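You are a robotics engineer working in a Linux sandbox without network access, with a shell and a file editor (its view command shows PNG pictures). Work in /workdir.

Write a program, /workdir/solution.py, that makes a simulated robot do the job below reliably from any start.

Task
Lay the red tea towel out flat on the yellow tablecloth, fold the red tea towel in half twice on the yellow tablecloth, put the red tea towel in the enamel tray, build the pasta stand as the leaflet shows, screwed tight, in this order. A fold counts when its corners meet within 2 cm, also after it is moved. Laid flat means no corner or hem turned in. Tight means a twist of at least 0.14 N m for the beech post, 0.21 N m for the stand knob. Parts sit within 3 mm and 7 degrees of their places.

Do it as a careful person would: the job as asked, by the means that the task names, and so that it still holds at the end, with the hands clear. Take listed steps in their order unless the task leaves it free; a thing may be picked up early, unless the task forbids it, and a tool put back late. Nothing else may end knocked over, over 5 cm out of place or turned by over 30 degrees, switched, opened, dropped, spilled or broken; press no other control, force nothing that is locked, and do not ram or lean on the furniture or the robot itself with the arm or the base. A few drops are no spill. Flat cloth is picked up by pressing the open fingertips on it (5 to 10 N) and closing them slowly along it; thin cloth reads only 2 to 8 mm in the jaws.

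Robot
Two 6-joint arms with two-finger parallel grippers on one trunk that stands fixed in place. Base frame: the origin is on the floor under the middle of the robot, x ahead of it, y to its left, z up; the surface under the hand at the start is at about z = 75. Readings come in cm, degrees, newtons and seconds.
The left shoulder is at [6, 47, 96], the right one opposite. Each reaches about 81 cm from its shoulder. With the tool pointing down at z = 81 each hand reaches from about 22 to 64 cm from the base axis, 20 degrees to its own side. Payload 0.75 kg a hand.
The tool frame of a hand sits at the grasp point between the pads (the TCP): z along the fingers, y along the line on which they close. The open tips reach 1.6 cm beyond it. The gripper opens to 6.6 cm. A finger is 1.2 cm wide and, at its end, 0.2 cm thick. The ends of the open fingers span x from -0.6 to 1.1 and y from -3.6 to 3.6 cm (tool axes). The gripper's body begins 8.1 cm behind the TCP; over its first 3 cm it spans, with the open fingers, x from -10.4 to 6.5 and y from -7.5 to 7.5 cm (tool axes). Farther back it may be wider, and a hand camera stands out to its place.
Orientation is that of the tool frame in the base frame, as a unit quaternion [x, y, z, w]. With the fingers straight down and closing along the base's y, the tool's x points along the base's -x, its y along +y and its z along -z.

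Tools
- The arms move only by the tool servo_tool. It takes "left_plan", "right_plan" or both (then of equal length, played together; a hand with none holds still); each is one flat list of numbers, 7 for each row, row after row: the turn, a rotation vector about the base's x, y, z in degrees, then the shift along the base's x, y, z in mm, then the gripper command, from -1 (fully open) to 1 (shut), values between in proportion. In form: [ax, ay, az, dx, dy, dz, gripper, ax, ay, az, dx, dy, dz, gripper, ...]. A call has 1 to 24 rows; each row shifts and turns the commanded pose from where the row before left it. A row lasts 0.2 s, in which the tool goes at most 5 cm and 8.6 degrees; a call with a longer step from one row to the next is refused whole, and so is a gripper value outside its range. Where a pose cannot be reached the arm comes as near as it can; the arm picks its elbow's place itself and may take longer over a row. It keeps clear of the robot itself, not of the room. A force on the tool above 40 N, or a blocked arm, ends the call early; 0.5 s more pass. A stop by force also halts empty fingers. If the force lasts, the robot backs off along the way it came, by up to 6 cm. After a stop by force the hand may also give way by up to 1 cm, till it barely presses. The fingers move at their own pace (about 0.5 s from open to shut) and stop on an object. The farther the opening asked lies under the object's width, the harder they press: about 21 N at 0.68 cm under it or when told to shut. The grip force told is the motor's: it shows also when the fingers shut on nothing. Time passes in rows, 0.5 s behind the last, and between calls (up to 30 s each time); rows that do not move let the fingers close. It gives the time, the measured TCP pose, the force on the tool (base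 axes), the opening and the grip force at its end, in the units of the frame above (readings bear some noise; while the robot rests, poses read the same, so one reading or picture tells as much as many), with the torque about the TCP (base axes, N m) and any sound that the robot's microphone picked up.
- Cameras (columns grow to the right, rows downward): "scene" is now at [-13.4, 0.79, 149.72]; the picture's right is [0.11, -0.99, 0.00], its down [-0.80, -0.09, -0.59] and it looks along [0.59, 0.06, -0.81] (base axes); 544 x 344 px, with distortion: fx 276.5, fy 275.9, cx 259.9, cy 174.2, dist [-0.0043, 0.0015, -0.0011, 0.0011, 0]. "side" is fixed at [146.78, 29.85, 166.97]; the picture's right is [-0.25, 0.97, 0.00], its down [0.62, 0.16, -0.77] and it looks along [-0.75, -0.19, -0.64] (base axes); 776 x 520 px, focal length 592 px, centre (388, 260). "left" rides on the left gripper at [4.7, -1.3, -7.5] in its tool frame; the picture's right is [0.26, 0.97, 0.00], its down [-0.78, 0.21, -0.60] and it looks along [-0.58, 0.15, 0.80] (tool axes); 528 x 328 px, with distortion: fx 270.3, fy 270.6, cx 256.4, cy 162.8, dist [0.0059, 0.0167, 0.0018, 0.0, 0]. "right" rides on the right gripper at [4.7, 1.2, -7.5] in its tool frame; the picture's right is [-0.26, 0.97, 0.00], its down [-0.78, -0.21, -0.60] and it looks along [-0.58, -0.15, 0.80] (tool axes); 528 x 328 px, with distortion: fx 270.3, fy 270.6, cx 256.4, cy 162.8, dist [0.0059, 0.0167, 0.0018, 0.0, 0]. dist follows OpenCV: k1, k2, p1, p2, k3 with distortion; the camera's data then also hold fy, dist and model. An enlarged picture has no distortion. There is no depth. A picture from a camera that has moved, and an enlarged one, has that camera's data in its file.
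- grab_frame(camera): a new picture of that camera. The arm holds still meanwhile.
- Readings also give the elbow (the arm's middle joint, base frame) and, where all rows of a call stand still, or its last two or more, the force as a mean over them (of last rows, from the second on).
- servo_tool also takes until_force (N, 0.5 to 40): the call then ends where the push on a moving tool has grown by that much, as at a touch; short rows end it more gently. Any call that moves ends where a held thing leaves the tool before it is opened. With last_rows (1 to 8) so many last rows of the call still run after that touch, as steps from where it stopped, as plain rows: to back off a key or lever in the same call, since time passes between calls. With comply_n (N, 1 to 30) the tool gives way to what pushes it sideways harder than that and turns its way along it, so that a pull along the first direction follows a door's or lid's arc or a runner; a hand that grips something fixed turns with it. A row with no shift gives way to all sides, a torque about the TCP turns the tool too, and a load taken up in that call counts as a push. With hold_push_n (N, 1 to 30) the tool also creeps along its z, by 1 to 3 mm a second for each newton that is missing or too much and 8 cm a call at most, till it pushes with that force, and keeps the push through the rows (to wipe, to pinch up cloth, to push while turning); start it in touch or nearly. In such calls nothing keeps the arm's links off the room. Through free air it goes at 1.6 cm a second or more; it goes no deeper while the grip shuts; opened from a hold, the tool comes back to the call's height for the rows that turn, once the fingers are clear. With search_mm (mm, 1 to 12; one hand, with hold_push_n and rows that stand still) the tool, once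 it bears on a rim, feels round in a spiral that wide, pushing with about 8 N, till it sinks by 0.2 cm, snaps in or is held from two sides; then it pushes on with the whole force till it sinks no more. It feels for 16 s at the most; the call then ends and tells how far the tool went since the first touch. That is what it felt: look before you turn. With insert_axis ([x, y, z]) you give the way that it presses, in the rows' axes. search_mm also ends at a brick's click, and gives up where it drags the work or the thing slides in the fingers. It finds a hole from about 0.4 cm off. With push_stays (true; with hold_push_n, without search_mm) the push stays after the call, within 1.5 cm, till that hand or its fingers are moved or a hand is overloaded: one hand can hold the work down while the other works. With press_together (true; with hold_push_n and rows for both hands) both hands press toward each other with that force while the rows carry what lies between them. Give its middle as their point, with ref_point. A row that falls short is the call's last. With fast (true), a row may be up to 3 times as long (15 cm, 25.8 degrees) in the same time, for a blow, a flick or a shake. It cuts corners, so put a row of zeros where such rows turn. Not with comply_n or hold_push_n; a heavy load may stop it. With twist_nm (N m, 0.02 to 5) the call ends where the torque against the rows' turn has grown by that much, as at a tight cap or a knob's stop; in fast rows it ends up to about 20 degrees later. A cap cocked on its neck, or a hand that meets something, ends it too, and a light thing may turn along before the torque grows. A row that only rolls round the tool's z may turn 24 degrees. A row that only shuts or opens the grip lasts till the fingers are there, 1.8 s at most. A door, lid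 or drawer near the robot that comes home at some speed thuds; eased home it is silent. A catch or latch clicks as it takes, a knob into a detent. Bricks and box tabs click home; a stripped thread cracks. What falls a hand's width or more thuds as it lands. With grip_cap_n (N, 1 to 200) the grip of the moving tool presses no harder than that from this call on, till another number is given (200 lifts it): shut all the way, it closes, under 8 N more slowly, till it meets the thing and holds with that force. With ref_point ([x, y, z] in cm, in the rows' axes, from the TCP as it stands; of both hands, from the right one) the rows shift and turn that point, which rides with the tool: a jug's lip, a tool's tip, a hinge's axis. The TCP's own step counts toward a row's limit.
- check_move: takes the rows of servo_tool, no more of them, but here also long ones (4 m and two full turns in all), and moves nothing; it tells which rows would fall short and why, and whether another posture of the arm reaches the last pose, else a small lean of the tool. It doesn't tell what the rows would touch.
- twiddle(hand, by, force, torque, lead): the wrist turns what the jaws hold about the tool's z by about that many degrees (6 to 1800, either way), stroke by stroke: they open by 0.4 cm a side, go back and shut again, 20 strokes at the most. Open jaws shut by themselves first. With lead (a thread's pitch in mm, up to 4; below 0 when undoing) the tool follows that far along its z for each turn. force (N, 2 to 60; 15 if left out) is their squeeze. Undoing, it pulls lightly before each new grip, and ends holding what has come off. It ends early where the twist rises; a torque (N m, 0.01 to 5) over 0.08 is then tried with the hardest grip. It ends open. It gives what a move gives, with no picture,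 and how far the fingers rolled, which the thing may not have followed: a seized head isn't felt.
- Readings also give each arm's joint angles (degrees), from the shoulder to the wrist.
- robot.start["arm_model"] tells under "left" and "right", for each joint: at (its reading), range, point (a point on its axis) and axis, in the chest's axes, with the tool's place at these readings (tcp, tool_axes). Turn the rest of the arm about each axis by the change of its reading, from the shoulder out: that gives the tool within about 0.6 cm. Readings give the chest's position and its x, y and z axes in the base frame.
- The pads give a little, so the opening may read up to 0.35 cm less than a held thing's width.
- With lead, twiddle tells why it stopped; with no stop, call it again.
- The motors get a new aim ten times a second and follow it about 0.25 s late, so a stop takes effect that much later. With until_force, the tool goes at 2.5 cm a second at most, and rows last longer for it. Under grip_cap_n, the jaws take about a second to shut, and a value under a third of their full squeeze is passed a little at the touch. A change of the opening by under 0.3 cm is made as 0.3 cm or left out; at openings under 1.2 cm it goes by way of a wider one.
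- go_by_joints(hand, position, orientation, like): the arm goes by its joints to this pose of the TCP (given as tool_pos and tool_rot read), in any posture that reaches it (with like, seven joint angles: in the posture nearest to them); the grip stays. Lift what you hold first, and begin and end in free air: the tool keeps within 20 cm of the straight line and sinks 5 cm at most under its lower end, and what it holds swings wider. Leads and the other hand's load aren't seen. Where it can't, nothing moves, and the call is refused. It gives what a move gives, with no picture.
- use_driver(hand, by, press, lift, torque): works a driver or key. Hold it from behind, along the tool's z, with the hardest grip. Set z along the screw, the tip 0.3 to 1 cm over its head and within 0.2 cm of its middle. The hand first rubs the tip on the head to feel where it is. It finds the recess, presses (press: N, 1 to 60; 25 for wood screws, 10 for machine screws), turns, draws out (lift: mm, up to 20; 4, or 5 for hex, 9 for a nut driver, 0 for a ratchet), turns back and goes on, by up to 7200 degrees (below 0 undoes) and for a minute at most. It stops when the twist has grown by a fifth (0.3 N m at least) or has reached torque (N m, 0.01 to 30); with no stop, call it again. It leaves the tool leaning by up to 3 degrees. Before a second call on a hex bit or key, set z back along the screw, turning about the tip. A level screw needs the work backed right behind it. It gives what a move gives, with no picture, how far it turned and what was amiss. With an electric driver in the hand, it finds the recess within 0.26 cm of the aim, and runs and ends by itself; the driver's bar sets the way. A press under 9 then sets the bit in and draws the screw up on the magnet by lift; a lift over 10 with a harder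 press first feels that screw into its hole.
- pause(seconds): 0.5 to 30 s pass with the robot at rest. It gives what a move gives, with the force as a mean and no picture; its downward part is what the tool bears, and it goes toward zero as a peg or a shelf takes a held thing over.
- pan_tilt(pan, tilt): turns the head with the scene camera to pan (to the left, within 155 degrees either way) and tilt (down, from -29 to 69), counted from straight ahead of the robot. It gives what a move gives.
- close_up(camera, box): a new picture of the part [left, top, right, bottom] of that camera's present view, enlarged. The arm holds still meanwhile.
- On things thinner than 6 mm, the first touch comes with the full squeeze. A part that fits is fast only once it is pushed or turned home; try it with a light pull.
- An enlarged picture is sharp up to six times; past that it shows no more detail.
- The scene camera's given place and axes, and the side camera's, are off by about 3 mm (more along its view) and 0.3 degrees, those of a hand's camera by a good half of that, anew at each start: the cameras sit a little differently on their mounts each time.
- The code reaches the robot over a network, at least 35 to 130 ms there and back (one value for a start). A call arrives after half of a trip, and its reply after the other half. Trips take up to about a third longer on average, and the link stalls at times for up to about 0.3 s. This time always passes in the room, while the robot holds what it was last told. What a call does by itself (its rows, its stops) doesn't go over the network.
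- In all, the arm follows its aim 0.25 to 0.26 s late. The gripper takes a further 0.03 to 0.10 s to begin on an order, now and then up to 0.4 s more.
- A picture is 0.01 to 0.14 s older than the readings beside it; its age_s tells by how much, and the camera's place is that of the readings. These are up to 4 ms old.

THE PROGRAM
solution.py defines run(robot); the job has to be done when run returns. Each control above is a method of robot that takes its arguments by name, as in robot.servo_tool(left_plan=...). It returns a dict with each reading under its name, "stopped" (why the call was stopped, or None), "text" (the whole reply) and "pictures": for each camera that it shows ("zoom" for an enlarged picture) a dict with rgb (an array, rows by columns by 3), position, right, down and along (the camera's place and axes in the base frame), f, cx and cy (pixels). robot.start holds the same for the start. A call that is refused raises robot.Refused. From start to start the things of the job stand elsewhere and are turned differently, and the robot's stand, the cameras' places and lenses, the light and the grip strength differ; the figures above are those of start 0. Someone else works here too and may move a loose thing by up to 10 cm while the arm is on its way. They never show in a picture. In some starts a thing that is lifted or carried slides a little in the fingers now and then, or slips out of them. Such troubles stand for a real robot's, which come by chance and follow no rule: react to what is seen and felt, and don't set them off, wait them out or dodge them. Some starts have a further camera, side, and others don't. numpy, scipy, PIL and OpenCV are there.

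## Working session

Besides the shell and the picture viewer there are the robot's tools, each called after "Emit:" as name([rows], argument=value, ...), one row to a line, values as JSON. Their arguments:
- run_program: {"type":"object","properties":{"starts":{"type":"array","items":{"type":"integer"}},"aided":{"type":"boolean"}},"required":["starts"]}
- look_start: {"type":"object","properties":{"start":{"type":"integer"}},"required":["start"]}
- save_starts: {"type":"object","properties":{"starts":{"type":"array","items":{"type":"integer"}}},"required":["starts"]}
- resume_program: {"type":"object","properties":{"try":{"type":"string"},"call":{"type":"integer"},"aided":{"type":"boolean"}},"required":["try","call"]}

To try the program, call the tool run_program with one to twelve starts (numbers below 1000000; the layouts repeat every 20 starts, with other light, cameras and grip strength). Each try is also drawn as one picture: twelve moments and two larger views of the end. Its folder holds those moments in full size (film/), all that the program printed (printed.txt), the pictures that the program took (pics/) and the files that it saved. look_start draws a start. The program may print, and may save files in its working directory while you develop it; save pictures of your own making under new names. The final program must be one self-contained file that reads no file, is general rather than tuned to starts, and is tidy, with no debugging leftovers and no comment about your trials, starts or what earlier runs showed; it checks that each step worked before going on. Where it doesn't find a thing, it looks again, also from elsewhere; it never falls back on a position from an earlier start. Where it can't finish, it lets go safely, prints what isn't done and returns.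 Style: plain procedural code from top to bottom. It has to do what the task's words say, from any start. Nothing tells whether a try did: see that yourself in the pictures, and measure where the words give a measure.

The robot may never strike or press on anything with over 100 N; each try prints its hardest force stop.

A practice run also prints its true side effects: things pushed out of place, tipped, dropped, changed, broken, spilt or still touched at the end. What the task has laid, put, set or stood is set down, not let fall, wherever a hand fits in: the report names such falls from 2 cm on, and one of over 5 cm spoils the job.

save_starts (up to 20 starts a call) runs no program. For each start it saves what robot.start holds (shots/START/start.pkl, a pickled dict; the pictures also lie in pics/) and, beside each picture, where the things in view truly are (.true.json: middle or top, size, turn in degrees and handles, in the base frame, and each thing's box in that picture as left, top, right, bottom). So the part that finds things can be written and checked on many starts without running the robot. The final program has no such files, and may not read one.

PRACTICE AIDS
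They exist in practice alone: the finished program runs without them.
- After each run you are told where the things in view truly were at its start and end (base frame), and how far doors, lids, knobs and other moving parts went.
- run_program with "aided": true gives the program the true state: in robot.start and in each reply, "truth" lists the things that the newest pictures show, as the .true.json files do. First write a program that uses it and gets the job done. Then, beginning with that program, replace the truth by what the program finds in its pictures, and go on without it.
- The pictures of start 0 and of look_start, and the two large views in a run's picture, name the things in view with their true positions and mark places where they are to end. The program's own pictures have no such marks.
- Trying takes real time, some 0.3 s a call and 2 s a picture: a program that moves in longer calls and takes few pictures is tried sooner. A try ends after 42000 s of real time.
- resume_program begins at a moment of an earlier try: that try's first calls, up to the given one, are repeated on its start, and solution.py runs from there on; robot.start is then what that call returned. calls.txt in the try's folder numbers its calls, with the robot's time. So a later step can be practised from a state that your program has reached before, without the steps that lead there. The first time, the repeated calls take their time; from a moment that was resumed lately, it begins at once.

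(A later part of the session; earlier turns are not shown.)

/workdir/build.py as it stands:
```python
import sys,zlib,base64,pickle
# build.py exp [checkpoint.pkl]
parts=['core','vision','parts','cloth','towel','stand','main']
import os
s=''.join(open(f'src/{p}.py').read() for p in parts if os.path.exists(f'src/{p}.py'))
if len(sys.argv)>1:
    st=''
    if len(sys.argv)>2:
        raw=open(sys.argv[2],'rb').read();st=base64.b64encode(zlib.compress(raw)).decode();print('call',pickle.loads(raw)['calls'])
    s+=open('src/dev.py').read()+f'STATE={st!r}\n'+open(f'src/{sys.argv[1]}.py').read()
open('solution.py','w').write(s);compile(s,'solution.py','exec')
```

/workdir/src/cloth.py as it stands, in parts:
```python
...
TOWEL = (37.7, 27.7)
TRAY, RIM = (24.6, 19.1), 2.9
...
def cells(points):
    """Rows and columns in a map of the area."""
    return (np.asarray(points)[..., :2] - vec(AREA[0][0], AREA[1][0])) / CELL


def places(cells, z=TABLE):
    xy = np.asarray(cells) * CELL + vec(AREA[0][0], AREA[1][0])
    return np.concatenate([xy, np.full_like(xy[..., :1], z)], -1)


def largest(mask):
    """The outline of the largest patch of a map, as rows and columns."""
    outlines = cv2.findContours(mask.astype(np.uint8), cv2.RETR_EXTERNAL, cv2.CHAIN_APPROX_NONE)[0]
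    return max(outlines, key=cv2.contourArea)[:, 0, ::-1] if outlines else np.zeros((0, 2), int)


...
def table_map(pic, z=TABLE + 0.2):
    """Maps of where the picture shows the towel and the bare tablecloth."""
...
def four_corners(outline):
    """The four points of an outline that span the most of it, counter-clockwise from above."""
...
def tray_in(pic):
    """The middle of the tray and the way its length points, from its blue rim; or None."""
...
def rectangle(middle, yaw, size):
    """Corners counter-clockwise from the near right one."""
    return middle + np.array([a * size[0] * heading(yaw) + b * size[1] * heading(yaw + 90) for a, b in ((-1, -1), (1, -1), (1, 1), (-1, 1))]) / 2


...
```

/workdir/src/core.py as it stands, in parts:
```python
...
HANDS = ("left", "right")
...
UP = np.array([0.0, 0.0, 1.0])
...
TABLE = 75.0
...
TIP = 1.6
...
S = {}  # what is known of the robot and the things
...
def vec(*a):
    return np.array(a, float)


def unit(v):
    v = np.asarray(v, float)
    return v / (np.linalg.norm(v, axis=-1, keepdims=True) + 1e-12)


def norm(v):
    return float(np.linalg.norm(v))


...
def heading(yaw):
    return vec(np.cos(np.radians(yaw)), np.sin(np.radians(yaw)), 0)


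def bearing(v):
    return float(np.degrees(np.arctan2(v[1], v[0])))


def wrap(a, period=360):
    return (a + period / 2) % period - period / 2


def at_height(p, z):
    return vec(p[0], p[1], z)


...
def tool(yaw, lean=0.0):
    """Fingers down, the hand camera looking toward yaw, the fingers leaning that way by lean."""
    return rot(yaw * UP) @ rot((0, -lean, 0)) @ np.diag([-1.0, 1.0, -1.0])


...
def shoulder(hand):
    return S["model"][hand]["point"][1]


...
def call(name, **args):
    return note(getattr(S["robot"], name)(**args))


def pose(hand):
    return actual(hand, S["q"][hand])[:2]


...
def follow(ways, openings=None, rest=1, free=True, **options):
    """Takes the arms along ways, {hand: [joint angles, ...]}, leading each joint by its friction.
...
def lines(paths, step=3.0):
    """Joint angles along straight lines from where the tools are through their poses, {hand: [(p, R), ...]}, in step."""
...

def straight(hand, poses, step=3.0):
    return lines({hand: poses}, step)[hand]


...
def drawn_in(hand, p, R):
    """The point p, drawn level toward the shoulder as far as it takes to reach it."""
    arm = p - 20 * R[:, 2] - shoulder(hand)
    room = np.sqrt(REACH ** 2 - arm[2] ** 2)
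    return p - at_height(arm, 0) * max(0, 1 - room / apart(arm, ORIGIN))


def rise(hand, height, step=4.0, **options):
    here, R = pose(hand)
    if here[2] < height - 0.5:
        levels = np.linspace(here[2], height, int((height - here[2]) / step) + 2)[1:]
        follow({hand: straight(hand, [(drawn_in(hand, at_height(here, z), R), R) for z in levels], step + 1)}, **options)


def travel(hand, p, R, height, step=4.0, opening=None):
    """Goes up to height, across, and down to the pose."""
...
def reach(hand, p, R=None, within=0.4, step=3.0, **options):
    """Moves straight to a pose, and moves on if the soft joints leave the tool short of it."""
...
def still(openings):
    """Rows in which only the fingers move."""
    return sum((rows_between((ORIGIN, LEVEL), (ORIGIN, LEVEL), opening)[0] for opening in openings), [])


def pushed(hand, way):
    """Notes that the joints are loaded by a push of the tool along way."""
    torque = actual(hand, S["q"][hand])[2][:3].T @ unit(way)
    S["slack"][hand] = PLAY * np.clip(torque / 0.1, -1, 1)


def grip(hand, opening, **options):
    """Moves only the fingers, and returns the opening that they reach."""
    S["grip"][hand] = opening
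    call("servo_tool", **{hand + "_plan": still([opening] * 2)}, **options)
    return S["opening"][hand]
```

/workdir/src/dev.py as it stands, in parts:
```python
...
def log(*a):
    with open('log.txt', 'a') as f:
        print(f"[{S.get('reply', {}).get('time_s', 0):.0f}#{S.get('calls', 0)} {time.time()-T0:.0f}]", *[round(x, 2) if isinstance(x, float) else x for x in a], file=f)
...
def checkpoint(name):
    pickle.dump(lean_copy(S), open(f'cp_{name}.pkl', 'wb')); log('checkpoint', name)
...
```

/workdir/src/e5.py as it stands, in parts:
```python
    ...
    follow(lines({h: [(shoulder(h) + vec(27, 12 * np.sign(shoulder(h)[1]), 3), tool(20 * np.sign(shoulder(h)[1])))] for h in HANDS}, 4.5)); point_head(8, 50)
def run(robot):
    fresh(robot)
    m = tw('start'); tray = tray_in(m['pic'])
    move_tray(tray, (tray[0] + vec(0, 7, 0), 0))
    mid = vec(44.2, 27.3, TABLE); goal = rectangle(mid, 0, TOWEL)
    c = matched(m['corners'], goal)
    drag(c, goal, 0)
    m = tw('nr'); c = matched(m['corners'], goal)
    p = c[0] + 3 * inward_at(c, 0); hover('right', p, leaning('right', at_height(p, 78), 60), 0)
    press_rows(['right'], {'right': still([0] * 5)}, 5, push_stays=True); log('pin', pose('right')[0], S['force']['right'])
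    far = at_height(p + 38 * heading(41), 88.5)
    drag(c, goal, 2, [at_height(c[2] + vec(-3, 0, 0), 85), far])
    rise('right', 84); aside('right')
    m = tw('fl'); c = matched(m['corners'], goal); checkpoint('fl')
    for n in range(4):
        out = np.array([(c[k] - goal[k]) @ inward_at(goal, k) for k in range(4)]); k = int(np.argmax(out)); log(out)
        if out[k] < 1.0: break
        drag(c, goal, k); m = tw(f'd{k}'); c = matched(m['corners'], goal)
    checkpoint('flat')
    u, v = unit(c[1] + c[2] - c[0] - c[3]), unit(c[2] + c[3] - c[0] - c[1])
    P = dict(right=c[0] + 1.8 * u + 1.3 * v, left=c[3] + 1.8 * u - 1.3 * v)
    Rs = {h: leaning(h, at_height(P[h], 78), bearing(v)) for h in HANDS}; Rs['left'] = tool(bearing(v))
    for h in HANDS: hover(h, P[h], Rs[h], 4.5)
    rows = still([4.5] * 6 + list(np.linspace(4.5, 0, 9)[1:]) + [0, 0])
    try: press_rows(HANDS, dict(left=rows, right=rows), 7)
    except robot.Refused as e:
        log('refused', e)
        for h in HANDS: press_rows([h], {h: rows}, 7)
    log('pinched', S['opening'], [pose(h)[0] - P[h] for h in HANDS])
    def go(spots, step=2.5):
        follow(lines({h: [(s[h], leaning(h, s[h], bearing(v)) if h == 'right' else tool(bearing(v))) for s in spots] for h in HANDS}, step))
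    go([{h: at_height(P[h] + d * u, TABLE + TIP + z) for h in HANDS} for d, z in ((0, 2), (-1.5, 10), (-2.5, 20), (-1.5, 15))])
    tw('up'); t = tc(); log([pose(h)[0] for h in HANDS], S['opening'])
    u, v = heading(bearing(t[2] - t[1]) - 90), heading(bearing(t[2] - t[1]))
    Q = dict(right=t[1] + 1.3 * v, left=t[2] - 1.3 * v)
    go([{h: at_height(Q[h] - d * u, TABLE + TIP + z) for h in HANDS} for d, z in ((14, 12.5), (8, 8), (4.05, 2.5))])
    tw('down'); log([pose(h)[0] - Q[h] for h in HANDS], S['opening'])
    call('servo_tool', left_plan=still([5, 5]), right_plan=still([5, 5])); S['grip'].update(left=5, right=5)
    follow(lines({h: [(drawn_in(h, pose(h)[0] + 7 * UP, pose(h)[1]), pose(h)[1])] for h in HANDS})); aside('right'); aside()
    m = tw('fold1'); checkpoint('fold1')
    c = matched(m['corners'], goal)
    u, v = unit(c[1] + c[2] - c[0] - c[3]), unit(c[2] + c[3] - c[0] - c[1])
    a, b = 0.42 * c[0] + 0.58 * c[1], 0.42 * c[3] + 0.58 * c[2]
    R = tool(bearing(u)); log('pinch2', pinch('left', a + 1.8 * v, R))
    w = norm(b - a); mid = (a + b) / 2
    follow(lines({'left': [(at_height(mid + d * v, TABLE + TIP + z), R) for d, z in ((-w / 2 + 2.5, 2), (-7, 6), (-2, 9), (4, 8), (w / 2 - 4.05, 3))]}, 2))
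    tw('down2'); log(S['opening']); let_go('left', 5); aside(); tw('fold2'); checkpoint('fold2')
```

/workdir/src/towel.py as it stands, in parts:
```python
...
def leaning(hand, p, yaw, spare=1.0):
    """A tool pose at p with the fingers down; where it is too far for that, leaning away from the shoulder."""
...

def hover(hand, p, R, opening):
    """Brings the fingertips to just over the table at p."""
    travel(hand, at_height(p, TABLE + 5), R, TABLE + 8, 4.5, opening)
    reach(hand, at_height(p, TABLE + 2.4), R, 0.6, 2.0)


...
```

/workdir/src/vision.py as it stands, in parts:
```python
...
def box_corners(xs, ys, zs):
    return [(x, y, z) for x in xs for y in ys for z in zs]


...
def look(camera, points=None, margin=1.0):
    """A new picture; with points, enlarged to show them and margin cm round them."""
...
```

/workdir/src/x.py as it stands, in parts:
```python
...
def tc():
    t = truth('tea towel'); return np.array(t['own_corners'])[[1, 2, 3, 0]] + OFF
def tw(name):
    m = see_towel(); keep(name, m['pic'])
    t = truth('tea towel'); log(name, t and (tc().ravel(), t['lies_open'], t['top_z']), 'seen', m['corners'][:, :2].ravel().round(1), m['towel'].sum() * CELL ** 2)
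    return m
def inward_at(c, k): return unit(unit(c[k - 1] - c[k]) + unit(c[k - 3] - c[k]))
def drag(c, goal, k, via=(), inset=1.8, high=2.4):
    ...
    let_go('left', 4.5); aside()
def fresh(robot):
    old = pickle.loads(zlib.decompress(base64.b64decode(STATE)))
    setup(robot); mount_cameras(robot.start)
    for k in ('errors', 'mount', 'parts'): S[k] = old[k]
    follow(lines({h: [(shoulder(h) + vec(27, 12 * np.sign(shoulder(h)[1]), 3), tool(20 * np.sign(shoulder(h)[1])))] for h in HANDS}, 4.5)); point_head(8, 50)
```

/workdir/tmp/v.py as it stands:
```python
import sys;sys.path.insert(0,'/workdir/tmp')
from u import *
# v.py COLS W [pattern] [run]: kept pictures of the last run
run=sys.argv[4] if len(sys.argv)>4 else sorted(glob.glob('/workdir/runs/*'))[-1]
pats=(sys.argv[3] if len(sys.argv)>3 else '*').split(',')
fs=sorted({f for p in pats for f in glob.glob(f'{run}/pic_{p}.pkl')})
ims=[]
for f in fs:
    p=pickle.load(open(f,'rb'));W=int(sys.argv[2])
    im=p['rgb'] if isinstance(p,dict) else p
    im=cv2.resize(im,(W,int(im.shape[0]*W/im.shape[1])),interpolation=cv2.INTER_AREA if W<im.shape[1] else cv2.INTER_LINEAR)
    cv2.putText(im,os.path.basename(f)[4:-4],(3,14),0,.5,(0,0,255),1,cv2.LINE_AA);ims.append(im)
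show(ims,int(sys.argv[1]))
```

View /workdir/tmp/m.png

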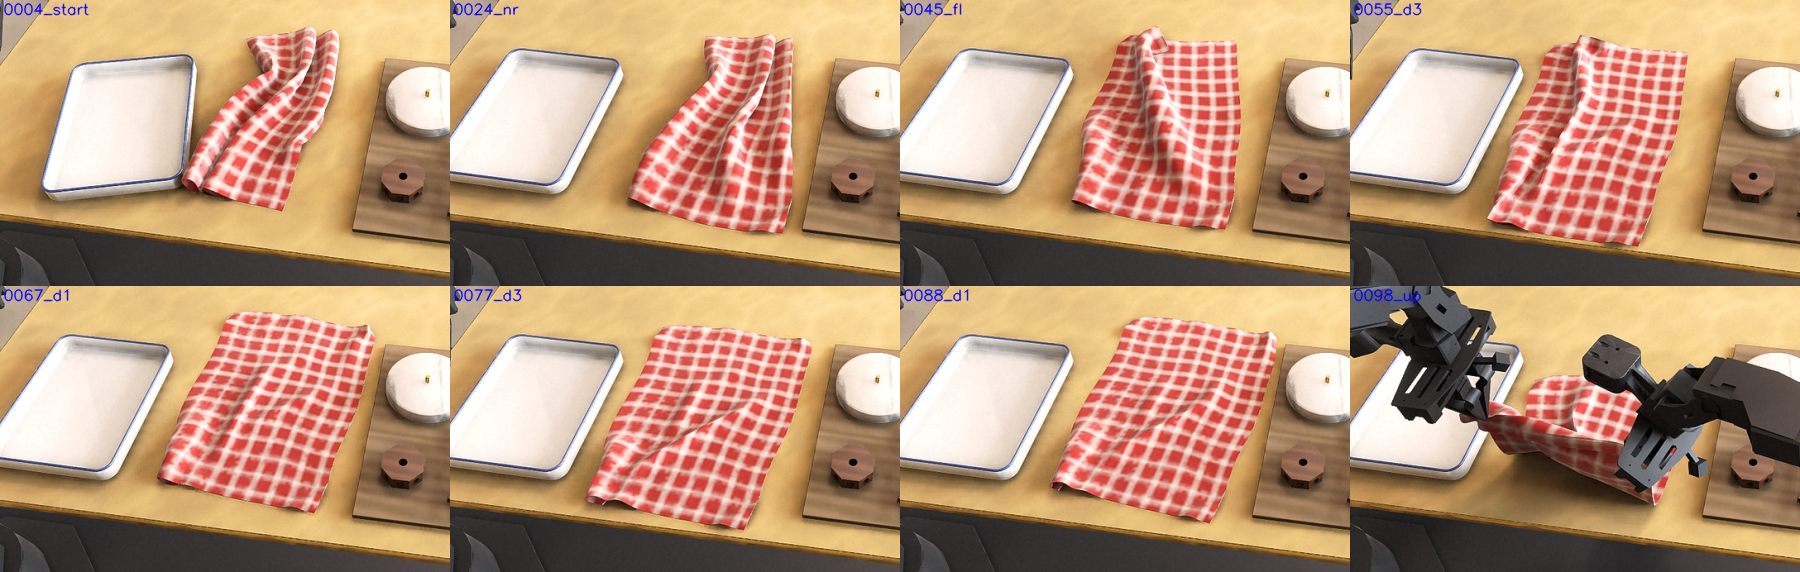

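```bash
cd /workdir
sed -i 's/^TOWEL = .*/TOWEL = (37.5, 27.1)/' src/cloth.py && python3 - <<'E'
s=open('src/core.py').read()
s=s.replace('''def straight(''','''def carry(paths, step=2.5, least=0.08):
    """Takes what the hands hold along their paths, and tells whether they still hold it."""
    ways = lines(paths, step)
    for _ in range(4):
        stopped = follow(ways)["stopped"]
        if not stopped or min(S["opening"][hand] for hand in ways) < least:
            break
        done = int(np.argmin(sum(np.linalg.norm(np.array(way) - S["q"][hand], axis=1) for hand, way in ways.items())))
        ways = {hand: way[min(done + 1, len(way) - 1):] for hand, way in ways.items()}
    return min(S["opening"][hand] for hand in ways) >= least


def straight(''')
open('src/core.py','w').write(s)
s=open('src/towel.py').read()
s=s[:s.index('def hover(')]+'''def tips(p, height):
    """The tool's place with its fingertips at that height over the table."""
    return at_height(p, TABLE + TIP + height)


def press(spots, openings, push=7, **options):
    """Sets the fingertips on the table, {hand: (p, R)}, and moves the fingers through openings while they press."""
    for hand, (p, R) in spots.items():
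        travel(hand, tips(p, 3.5), R, TABLE + 8, 4.5, openings[0])
        reach(hand, tips(p, 0.8), R, 0.6, 2.0)
    call("servo_tool", **{hand + "_plan": still(openings) for hand in spots}, hold_push_n=push, insert_axis=[0, 0, -1], **options)
    for hand in spots:
        S["grip"][hand] = openings[-1]
        pushed(hand, -UP)


def pinch(spots, width=4.5):
    """Pinches up the cloth, and tells whether each hand has some."""
    press(spots, [width] * 6 + list(np.linspace(width, 0, 9)[1:]) + [0, 0])
    return min(S["opening"][hand] for hand in spots) > 0.08


def let_go(*hands, width=4.5, lift=6):
    S["grip"].update({hand: width for hand in hands})
    call("servo_tool", **{hand + "_plan": still([width] * 2) for hand in hands})
    follow(lines({hand: [(drawn_in(hand, pose(hand)[0] + lift * UP, pose(hand)[1]), pose(hand)[1])] for hand in hands}), rest=0)


def aside(hand="left"):
    """Takes a hand just out of the scene camera's view of the towel."""
    side = np.sign(shoulder(hand)[1])
    travel(hand, shoulder(hand) + (vec(25, 13, -3) if side > 0 else vec(20, 22, 0)), tool(25 if side > 0 else 50), TABLE + 8, step=4.7)


def see_towel(z=TABLE + 0.2, hidden_corner=None):
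    pic = look("scene", box_corners((21, 68), (5, 56), (TABLE,)))
    m = table_map(pic, z)
    m["outline"], m["pic"] = largest(m["towel"]), pic
    m["corners"] = places(four_corners(m["outline"] if hidden_corner is None else np.vstack([m["outline"], cells(hidden_corner)])))
    return m


def matched(corners, goal):
    """The corners in the order in which they lie nearest to those of goal."""
    return min((np.roll(corners, k, 0) for k in range(4)), key=lambda c: ((c - goal) ** 2).sum())


def inward_at(corners, k):
    return unit(unit(corners[k - 1] - corners[k]) + unit(corners[k - 3] - corners[k]))


def move_tray(tray, goal):
    """Slides the tray by its outer wall."""
    (p0, R0), (p1, R1) = ((at_height(c + heading(yaw + 90) * TRAY[1] / 2, TABLE + RIM + 0.2), tool(yaw)) for c, yaw in (tray, goal))
    travel("left", p0 + 4 * UP, R0, TABLE + 10, opening=4)
    reach("left", p0, R0, step=1.5)
    grip("left", 0)
    reach("left", p1 + 0.2 * UP, R1, step=1.2)
    let_go("left")


def drag(p, across, path, turn=0.0):
    """The left hand pinches the cloth at p, closing along across, and takes its fingertips along path: (point, height), ..."""
    R = leaning("left", tips(p, 1), bearing(across) + 90)
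    yaw, held = bearing(-R[:, 0]), pinch({"left": (p, R)})
    log('  pinch', p, S['opening']['left'], pose('left')[0] - p)
    if held:
        spots = [tips(*spot) for spot in [(p, 1.5), *path]]
        held = carry({"left": [(q, leaning("left", q, yaw + turn * k / len(path))) for k, q in enumerate(spots)]})
        log('  end', S['opening']['left'], pose('left')[0] - spots[-1], S['force']['left'])
    let_go("left")
    aside()
    return held


def pull_corner(corners, goal, k, lift=0.0):
    """Draws a corner of the towel out to its place."""
    now, then = inward_at(corners, k), inward_at(goal, k)
    p, end = corners[k] + 1.8 * now, goal[k] + 3.6 * then
    return drag(p, now, [((p + end) / 2 + 0.25 * lift * then, lift)] * (lift > 0) + [(end, 2.3)], wrap(bearing(then) - bearing(now)))


def free_hem(corners, k, toward):
    """Lifts the towel inside its corner k, so that what is rolled under there falls out, and lays it down toward another corner."""
    inward = unit(corners[toward] - corners[k])
    p = corners[k] + 6.5 * inward + 2.2 * unit(corners[(2 * k - toward) % 4] - corners[k])
    return drag(p, inward, [(p + 2 * inward, 6), (p + 4 * inward, 10), (p + 7 * inward, 6), (p + 9 * inward, 2.5)])
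'''
open('src/towel.py','w').write(s)
s=open('src/x.py').read()
s=s[:s.index('def inward_at')]+s[s.index('def fresh('):]
s=s.replace("def tw(name):\n    m = see_towel()","def tw(name, **a):\n    m = see_towel(**a)").replace("(tc().ravel(),","(tc().round(1).ravel(),")
open('src/x.py','w').write(s)
s=open('src/e5.py').read()
tail=s[s.index("    u, v = unit(c[1] + c[2] - c[0] - c[3])"):]
open('src/e6.py','w').write(open('src/x.py').read()+'''
def run(robot):
    fresh(robot)
    m = tw('start'); tray = tray_in(m['pic'])
    move_tray(tray, (tray[0] + vec(0, 7, 0), 0))
    mid = vec(44.0, 26.7, TABLE); goal = rectangle(mid, 0, TOWEL)
    pull_corner(matched(m['corners'], goal), goal, 0)
    c = matched(tw('nr')['corners'], goal)
    free_hem(c, 3, 0)
    c = matched(tw('hem')['corners'], goal); checkpoint('hem')
    if norm(c[0] - goal[0]) > 3:
        pull_corner(c, goal, 0); c = matched(tw('nr2')['corners'], goal)
    anchor = c[0]; p = anchor + 2.5 * inward_at(c, 0)
    press({'right': (p, leaning('right', tips(p, 0), 60))}, [0] * 6, 5, push_stays=True); log('pin', pose('right')[0] - p, S['force']['right'])
    goal = goal + anchor - goal[0]
    for k, lift in ((2, 7), (1, 0), (3, 0), (None, 0), (None, 0)):
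        out = np.array([(c[j] - goal[j]) @ inward_at(goal, j) for j in range(4)]); log(out)
        k = int(np.argmax(out)) if k is None else k
        if out[k] < 1.2: continue
        pull_corner(c, goal, k, lift); c = matched(tw(f'd{k}', hidden_corner=anchor)['corners'], goal)
    rise('right', 84); aside('right'); c = matched(tw('flat')['corners'], goal)
    checkpoint('flat')
    u, v = unit(c[1] + c[2] - c[0] - c[3]), unit(c[2] + c[3] - c[0] - c[1])
    P = dict(right=c[0] + 1.8 * u + 1.3 * v, left=c[3] + 1.8 * u - 1.3 * v)
    def posed(h, p): return p, leaning(h, p, bearing(v)) if h == 'right' else tool(bearing(v))
    ok = pinch({h: posed(h, tips(P[h], 1)) for h in HANDS})
    log('pinched', S['opening'], [pose(h)[0] - P[h] for h in HANDS])
    half = norm(P['left'] - P['right']) / 2; half = max(half, TOWEL[1] / 2 - 1.6); base = (P['left'] + P['right']) / 2
    def go(centre, u, spots):
        w = np.cross(UP, u)
        return carry({h: [posed(h, tips(centre + d * u + side * half * w, z)) for d, z in spots] for h, side in (('left', 1), ('right', -1))})
    go(base, u, ((0.5, 2), (0, 10), (-2, 23), (-2, 15)))
    tw('up'); t = tc(); log([pose(h)[0] for h in HANDS], S['opening'])
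    u = heading(bearing(t[2] - t[1]) - 90)
    go((t[1] + t[2]) / 2, u, ((-14, 12.5), (-8, 8), (-4.05, 2.5)))
    tw('down'); log([pose(h)[0] for h in HANDS], S['opening'])
    let_go('left', 'right', width=5.5); aside('right'); aside()
    m = tw('fold1'); checkpoint('fold1')
    c = matched(m['corners'], rectangle(m['corners'].mean(0), 0, (19, 27)))
    u, v = unit(c[1] + c[2] - c[0] - c[3]), unit(c[2] + c[3] - c[0] - c[1])
    a, b = 0.42 * c[0] + 0.58 * c[1], 0.42 * c[3] + 0.58 * c[2]
    w = norm(b - a); mid = (a + b) / 2
    drag(a + 1.8 * v, v, [(mid + d * v, z) for d, z in ((-7, 6), (-2, 9), (4, 8), (w / 2 - 4.05, 3))])
    tw('fold2'); checkpoint('fold2')
''')
E
python3 build.py e6 runs/011_start0/cp_cal.pkl
```

```text
call 52
```

Emit:
run_program(starts=[0], aided=true)

```text
start 0: the program crashed; ended at 215 s after 100 calls; force stops 0; side effects: towel tray was pushed out of place; pasta towel is still touched; picture: runs/016_start0/film.png
truly, at the start (base frame, cm): red tea towel middle [46.5, 27.4, 76.0], its own corners [[29.7, 34.5, 75.1], [28.4, 21.3, 75.1], [63.8, 21.8, 75.1], [61.5, 36.3, 75.1]], 51% lying open; yellow tablecloth top [58.6, 16.1, 75.0], turned -90.0 degrees; towel tray top [39.6, 48.6, 75.4], turned -75.0 degrees; marble foot middle [50.1, 3.1, 77.6], turned -90.0 degrees; walnut hub middle [34.6, 5.1, 77.0], turned -90.0 degrees; brass washer middle [49.1, -12.9, 76.9], turned -90.0 degrees; drying rod middle [36.1, -2.4, 77.1], turned -90.0 degrees; drying rod middle [36.1, -6.2, 77.1], turned -90.0 degrees; drying rod middle [36.1, -10.0, 77.1], turned -90.0 degrees; drying rod middle [36.1, -13.8, 77.1], turned -90.0 degrees; drying rod middle [36.1, -17.6, 77.1], turned -90.0 degrees; drying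 rod middle [36.1, -21.4, 77.1], turned -90.0 degrees; drying rod middle [36.1, -25.2, 77.1], turned -90.0 degrees; drying rod middle [36.1, -29.0, 77.1], turned -90.0 degrees; beech post middle [55.6, -17.8, 77.7], turned 0.0 degrees; stand knob middle [49.1, -20.9, 77.4], turned -90.0 degrees
truly, at the end (base frame, cm): red tea towel middle [34.7, 30.0, 79.4], its own corners [[28.9, 40.2, 92.1], [26.9, 14.2, 88.9], [48.9, 22.8, 75.1], [49.0, 43.6, 75.1]], 54% lying open; yellow tablecloth top [58.6, 16.1, 75.0], turned -90.0 degrees; towel tray top [39.8, 55.4, 75.4], turned -91.0 degrees; marble foot middle [50.1, 3.1, 77.6], turned -90.0 degrees; walnut hub middle [34.6, 5.1, 77.0], turned -90.0 degrees; brass washer middle [49.1, -12.9, 76.9], turned -90.0 degrees; drying rod middle [36.1, -2.4, 77.1], turned -90.0 degrees; drying rod middle [36.1, -6.2, 77.1], turned -90.0 degrees; drying rod middle [36.1, -10.0, 77.1], turned -90.0 degrees; drying rod middle [36.1, -13.8, 77.1], turned -90.0 degrees; drying rod middle [36.1, -17.6, 77.1], turned -90.0 degrees; drying rod middle [36.1, -21.4, 77.1], turned -90.0 degrees; drying rod middle [36.1, -25.2, 77.1], turned -90.0 degrees; drying rod middle [36.1, -29.0, 77.1], turned -90.0 degrees; beech post middle [55.6, -17.8, 77.7], turned 0.0 degrees; stand knob middle [49.1, -20.9, 77.4], turned -90.0 degrees
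Traceback (most recent call last):
  File "solution.py", line 1209, in run
    go((t[1] + t[2]) / 2, u, ((-14, 12.5), (-8, 8), (-4.05, 2.5)))
    ~~^^^^^^^^^^^^^^^^^^^^^^^^^^^^^^^^^^^^^^^^^^^^^^^^^^^^^^^^^^^^
  File "solution.py", line 1205, in go
    return carry({h: [posed(h, tips(centre + d * u + side * half * w, z)) for d, z in spots] for h, side in (('left', 1), ('right', -1))})
  File "solution.py", line 240, in carry
    ways = lines(paths, step)
  File "solution.py", line 233, in lines
    raise Failed(f"the {hand} arm does not reach {np.round(p + by).tolist()}")
<run_path>.Failed: the right arm does not reach [41.0, 22.0, 85.0]
```

```bash
cd /workdir && cat $(ls -d runs/* | tail -1)/log.txt ; python3 tmp/v.py 4 450
```

```text
[5#4 9] start (array([28.8, 21.6, 75.1, 64.2, 22. , 75.1, 61.9, 36.6, 75.1, 30.1, 34.8, 75.1]), 0.51, 78.5) seen [62.  36.2 31.4 37.4 29.2 21.6 65.  20.4] 532.24
[33#17 78]   pinch [30.58 22.76 75.  ] 0.5 [0.25 0.14 1.61]
[35#18 86]   end 0.22 [ 0.18 -0.19 -0.48] [-2.6  4.5  0.9]
[42#22 99] nr (array([26.3, 13.6, 75.1, 61.9, 22. , 75.1, 62.7, 34.8, 75.1, 28.4, 33.4, 75.1]), 0.67, 78.2) seen [62.6 34.8 28.6 36.6 26.4 13.8 62.6 19.4] 696.48
[51#26 126]   pinch [30.17 30.01 75.  ] 0.22 [-0.16  0.14  1.65]
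[54#27 140]   end 0.22 [ 0.14  0.08 -0.43] [-2.1  3.8  1.7]
[60#31 152] hem (array([25.9, 15.2, 75.1, 61.8, 22. , 75.1, 59.9, 35.6, 75.1, 25.7, 24.4, 75.1]), 0.56, 78.3) seen [62.8 19.4 59.6 35.6 26.8 26.6 26.8 15.2] 555.08
[60#31 152] checkpoint hem
[73#37 174] pin [0.02 0.06 2.11] [-2.51 -7.47  6.09]
[73#37 174] [ 0.    4.03  8.06 11.1 ]
[87#41 243]   pinch [58.65 34.07 75.  ] 0.54 [-0.15 -0.16  1.86]
[90#42 255]   end 0.25 [ 0.03  0.04 -0.6 ] [-8.9  0.1  1.8]
[96#47 281] d2 (array([25.7, 15.2, 75.1, 62.4, 21.8, 75.1, 63.2, 41. , 75.1, 28.2, 33.6, 75.1]), 0.86, 77.4) seen [26.8 15.2 63.6 18.8 61.4 42.  28.6 38. ] 755.52
[96#47 281] [0.   3.04 2.26 4.31]
[108#51 320]   pinch [62.21 19.94 75.  ] 0.29 [0.28 0.08 2.04]
[109#52 328]   end 0.25 [-0.31  0.04 -0.86] [11.9 -6.8 -1. ]
[116#57 353] d1 (array([25.7, 15.4, 75.1, 62.1, 17.8, 75.1, 65.7, 36. , 75.1, 29.3, 34.4, 75.2]), 0.84, 77.3) seen [26.8 15.2 63.2 14.6 65.4 36.  30.  37.8] 725.16
[116#57 353] [0.   0.35 3.68 5.44]
[133#62 432]   pinch [31.15 36.41 75.  ] 0.65 [ 0.44 -0.33  1.69]
[135#63 442]   stopped: servo_tool stopped in row 4 (left hand): the held thing left the tool; the commanded pose is now the measured one
[135#63 442]   end 0.0 [ 0.99 -0.94  0.26] [-1.7  0.  -0.4]
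[140#67 460] d3 (array([25.7, 15.4, 75.1, 61.9, 17.8, 75.1, 64.8, 36.8, 75.1, 29.1, 34. , 75.1]), 0.84, 77.3) seen [26.8 15.2 62.8 15.  64.6 36.8 30.2 37.4] 722.32
[140#67 460] [0.   0.92 3.68 5.87]
[150#71 505]   pinch [31.36 36.02 75.  ] 0.4 [ 0.04 -0.06  1.69]
[152#72 516]   end 0.36 [-0.02 -0.02  0.43] [ 4.9 -2.1 -3.3]
[157#76 530] d3 (array([22.4, 22.8, 74.9, 58.5, 19. , 75.1, 62.6, 38.2, 75.1, 27.5, 38.4, 75.1]), 0.83, 77.7) seen [26.8 15.2 58.4 16.4 62.4 38.4 28.2 42.2] 766.12
[157#76 530] [0.   5.02 4.1  1.06]
[169#81 569]   pinch [57.22 17.76 75.  ] 0.4 [ 0.67 -0.53  1.99]
[171#82 579]   end 0.4 [-0.15  0.18 -1.31] [11.5 -7.2 -1.5]
[178#87 612] d1 (array([26.9, 18. , 75.1, 64.1, 18. , 75.1, 65.6, 37.8, 75.1, 30.3, 36.6, 75.1]), 0.84, 77.7) seen [26.8 15.2 64.  17.8 63.8 38.8 31.  39.6] 753.36
[184#91 624] flat (array([27. , 17.6, 75.1, 64.1, 18. , 75.1, 65.6, 37.8, 75.1, 30.3, 36.6, 75.1]), 0.84, 77.7) seen [63.8 38.8 30.8 39.6 27.6 17.6 64.  17.8] 840.16
[184#91 624] checkpoint flat
[211#98 737] pinched {'left': 0.68, 'right': 0.18} [array([ 0.04, -0.02,  1.64]), array([0.25, 0.93, 2.08])]
[215#100 757] up (array([27.3, 14.4, 88.9, 49.3, 23. , 75.1, 49.4, 43.8, 75.1, 29.3, 40.4, 92.1]), 0.54, 93.3) seen [49.  23.2 49.4 43.8 34.4 48.8 28.6 19. ] 446.28
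[215#100 757] [array([29.19, 39.81, 91.66]), array([28.37, 16.83, 90.97])] {'left': 0.18, 'right': 0.18}
```

View /workdir/tmp/m.png

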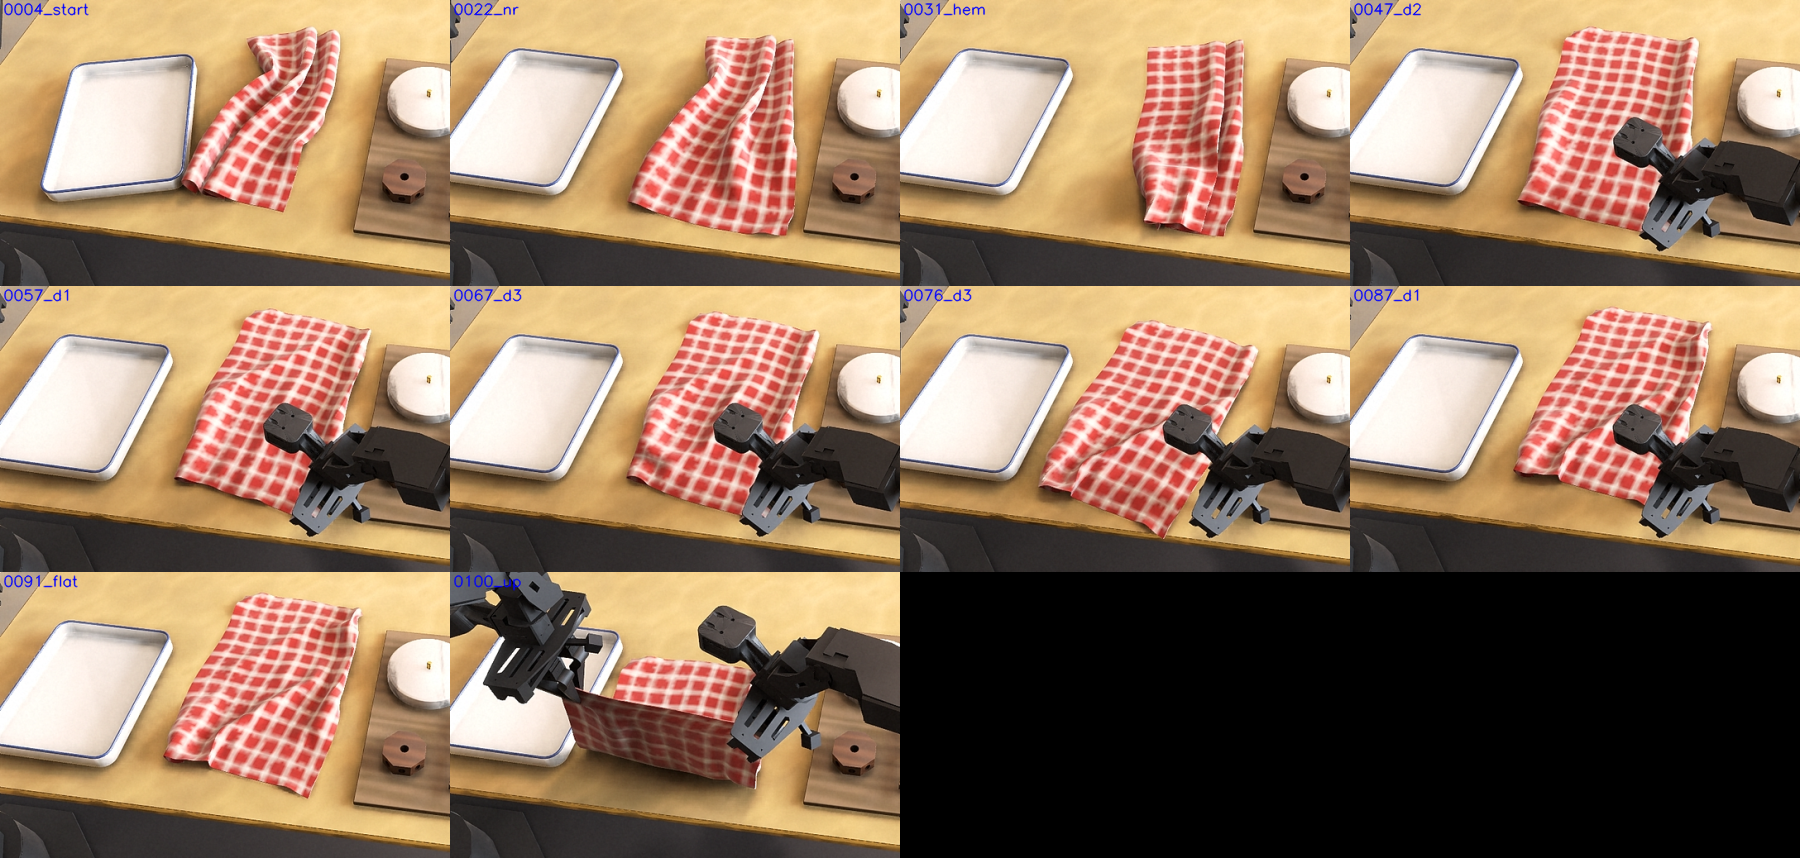

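```bash
cd /workdir && ls -la src && wc -l src/*.py && cat build.py
```

```text
total 116
drwxr-xr-x 2 agent agent  4096 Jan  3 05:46 .
drwxr-xr-x 8 agent agent  4096 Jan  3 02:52 ..
-rw-r--r-- 1 agent agent  4571 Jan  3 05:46 cloth.py
-rw-r--r-- 1 agent agent 14156 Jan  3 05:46 core.py
-rw-r--r-- 1 agent agent  1862 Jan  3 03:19 dev.py
-rw-r--r-- 1 agent agent  1864 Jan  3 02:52 e1.py
-rw-r--r-- 1 agent agent  1474 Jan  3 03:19 e2.py
-rw-r--r-- 1 agent agent  2153 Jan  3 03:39 e3.py
-rw-r--r-- 1 agent agent  2362 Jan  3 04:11 e4.py
-rw-r--r-- 1 agent agent  4533 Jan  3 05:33 e5.py
-rw-r--r-- 1 agent agent  3373 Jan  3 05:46 e6.py
-rw-r--r-- 1 agent agent  1595 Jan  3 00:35 exp1.py
-rw-r--r-- 1 agent agent  1628 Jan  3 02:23 exp2.py
-rw-r--r-- 1 agent agent 10651 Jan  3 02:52 parts.py
-rw-r--r-- 1 agent agent  4491 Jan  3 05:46 towel.py
-rw-r--r-- 1 agent agent 16799 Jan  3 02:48 vision.py
-rw-r--r-- 1 agent agent   709 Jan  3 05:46 x.py
   98 src/cloth.py
  350 src/core.py
   41 src/dev.py
   34 src/e1.py
   28 src/e2.py
   33 src/e3.py
   40 src/e4.py
   71 src/e5.py
   56 src/e6.py
   35 src/exp1.py
   26 src/exp2.py
  213 src/parts.py
  101 src/towel.py
  358 src/vision.py
   12 src/x.py
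 1496 total
import sys,zlib,base64,pickle
# build.py exp [checkpoint.pkl]
parts=['core','vision','parts','cloth','towel','stand','main']
import os
s=''.join(open(f'src/{p}.py').read() for p in parts if os.path.exists(f'src/{p}.py'))
if len(sys.argv)>1:
    st=''
    if len(sys.argv)>2:
        raw=open(sys.argv[2],'rb').read();st=base64.b64encode(zlib.compress(raw)).decode();print('call',pickle.loads(raw)['calls'])
    s+=open('src/dev.py').read()+f'STATE={st!r}\n'+open(f'src/{sys.argv[1]}.py').read()
open('solution.py','w').write(s);compile(s,'solution.py','exec')
```

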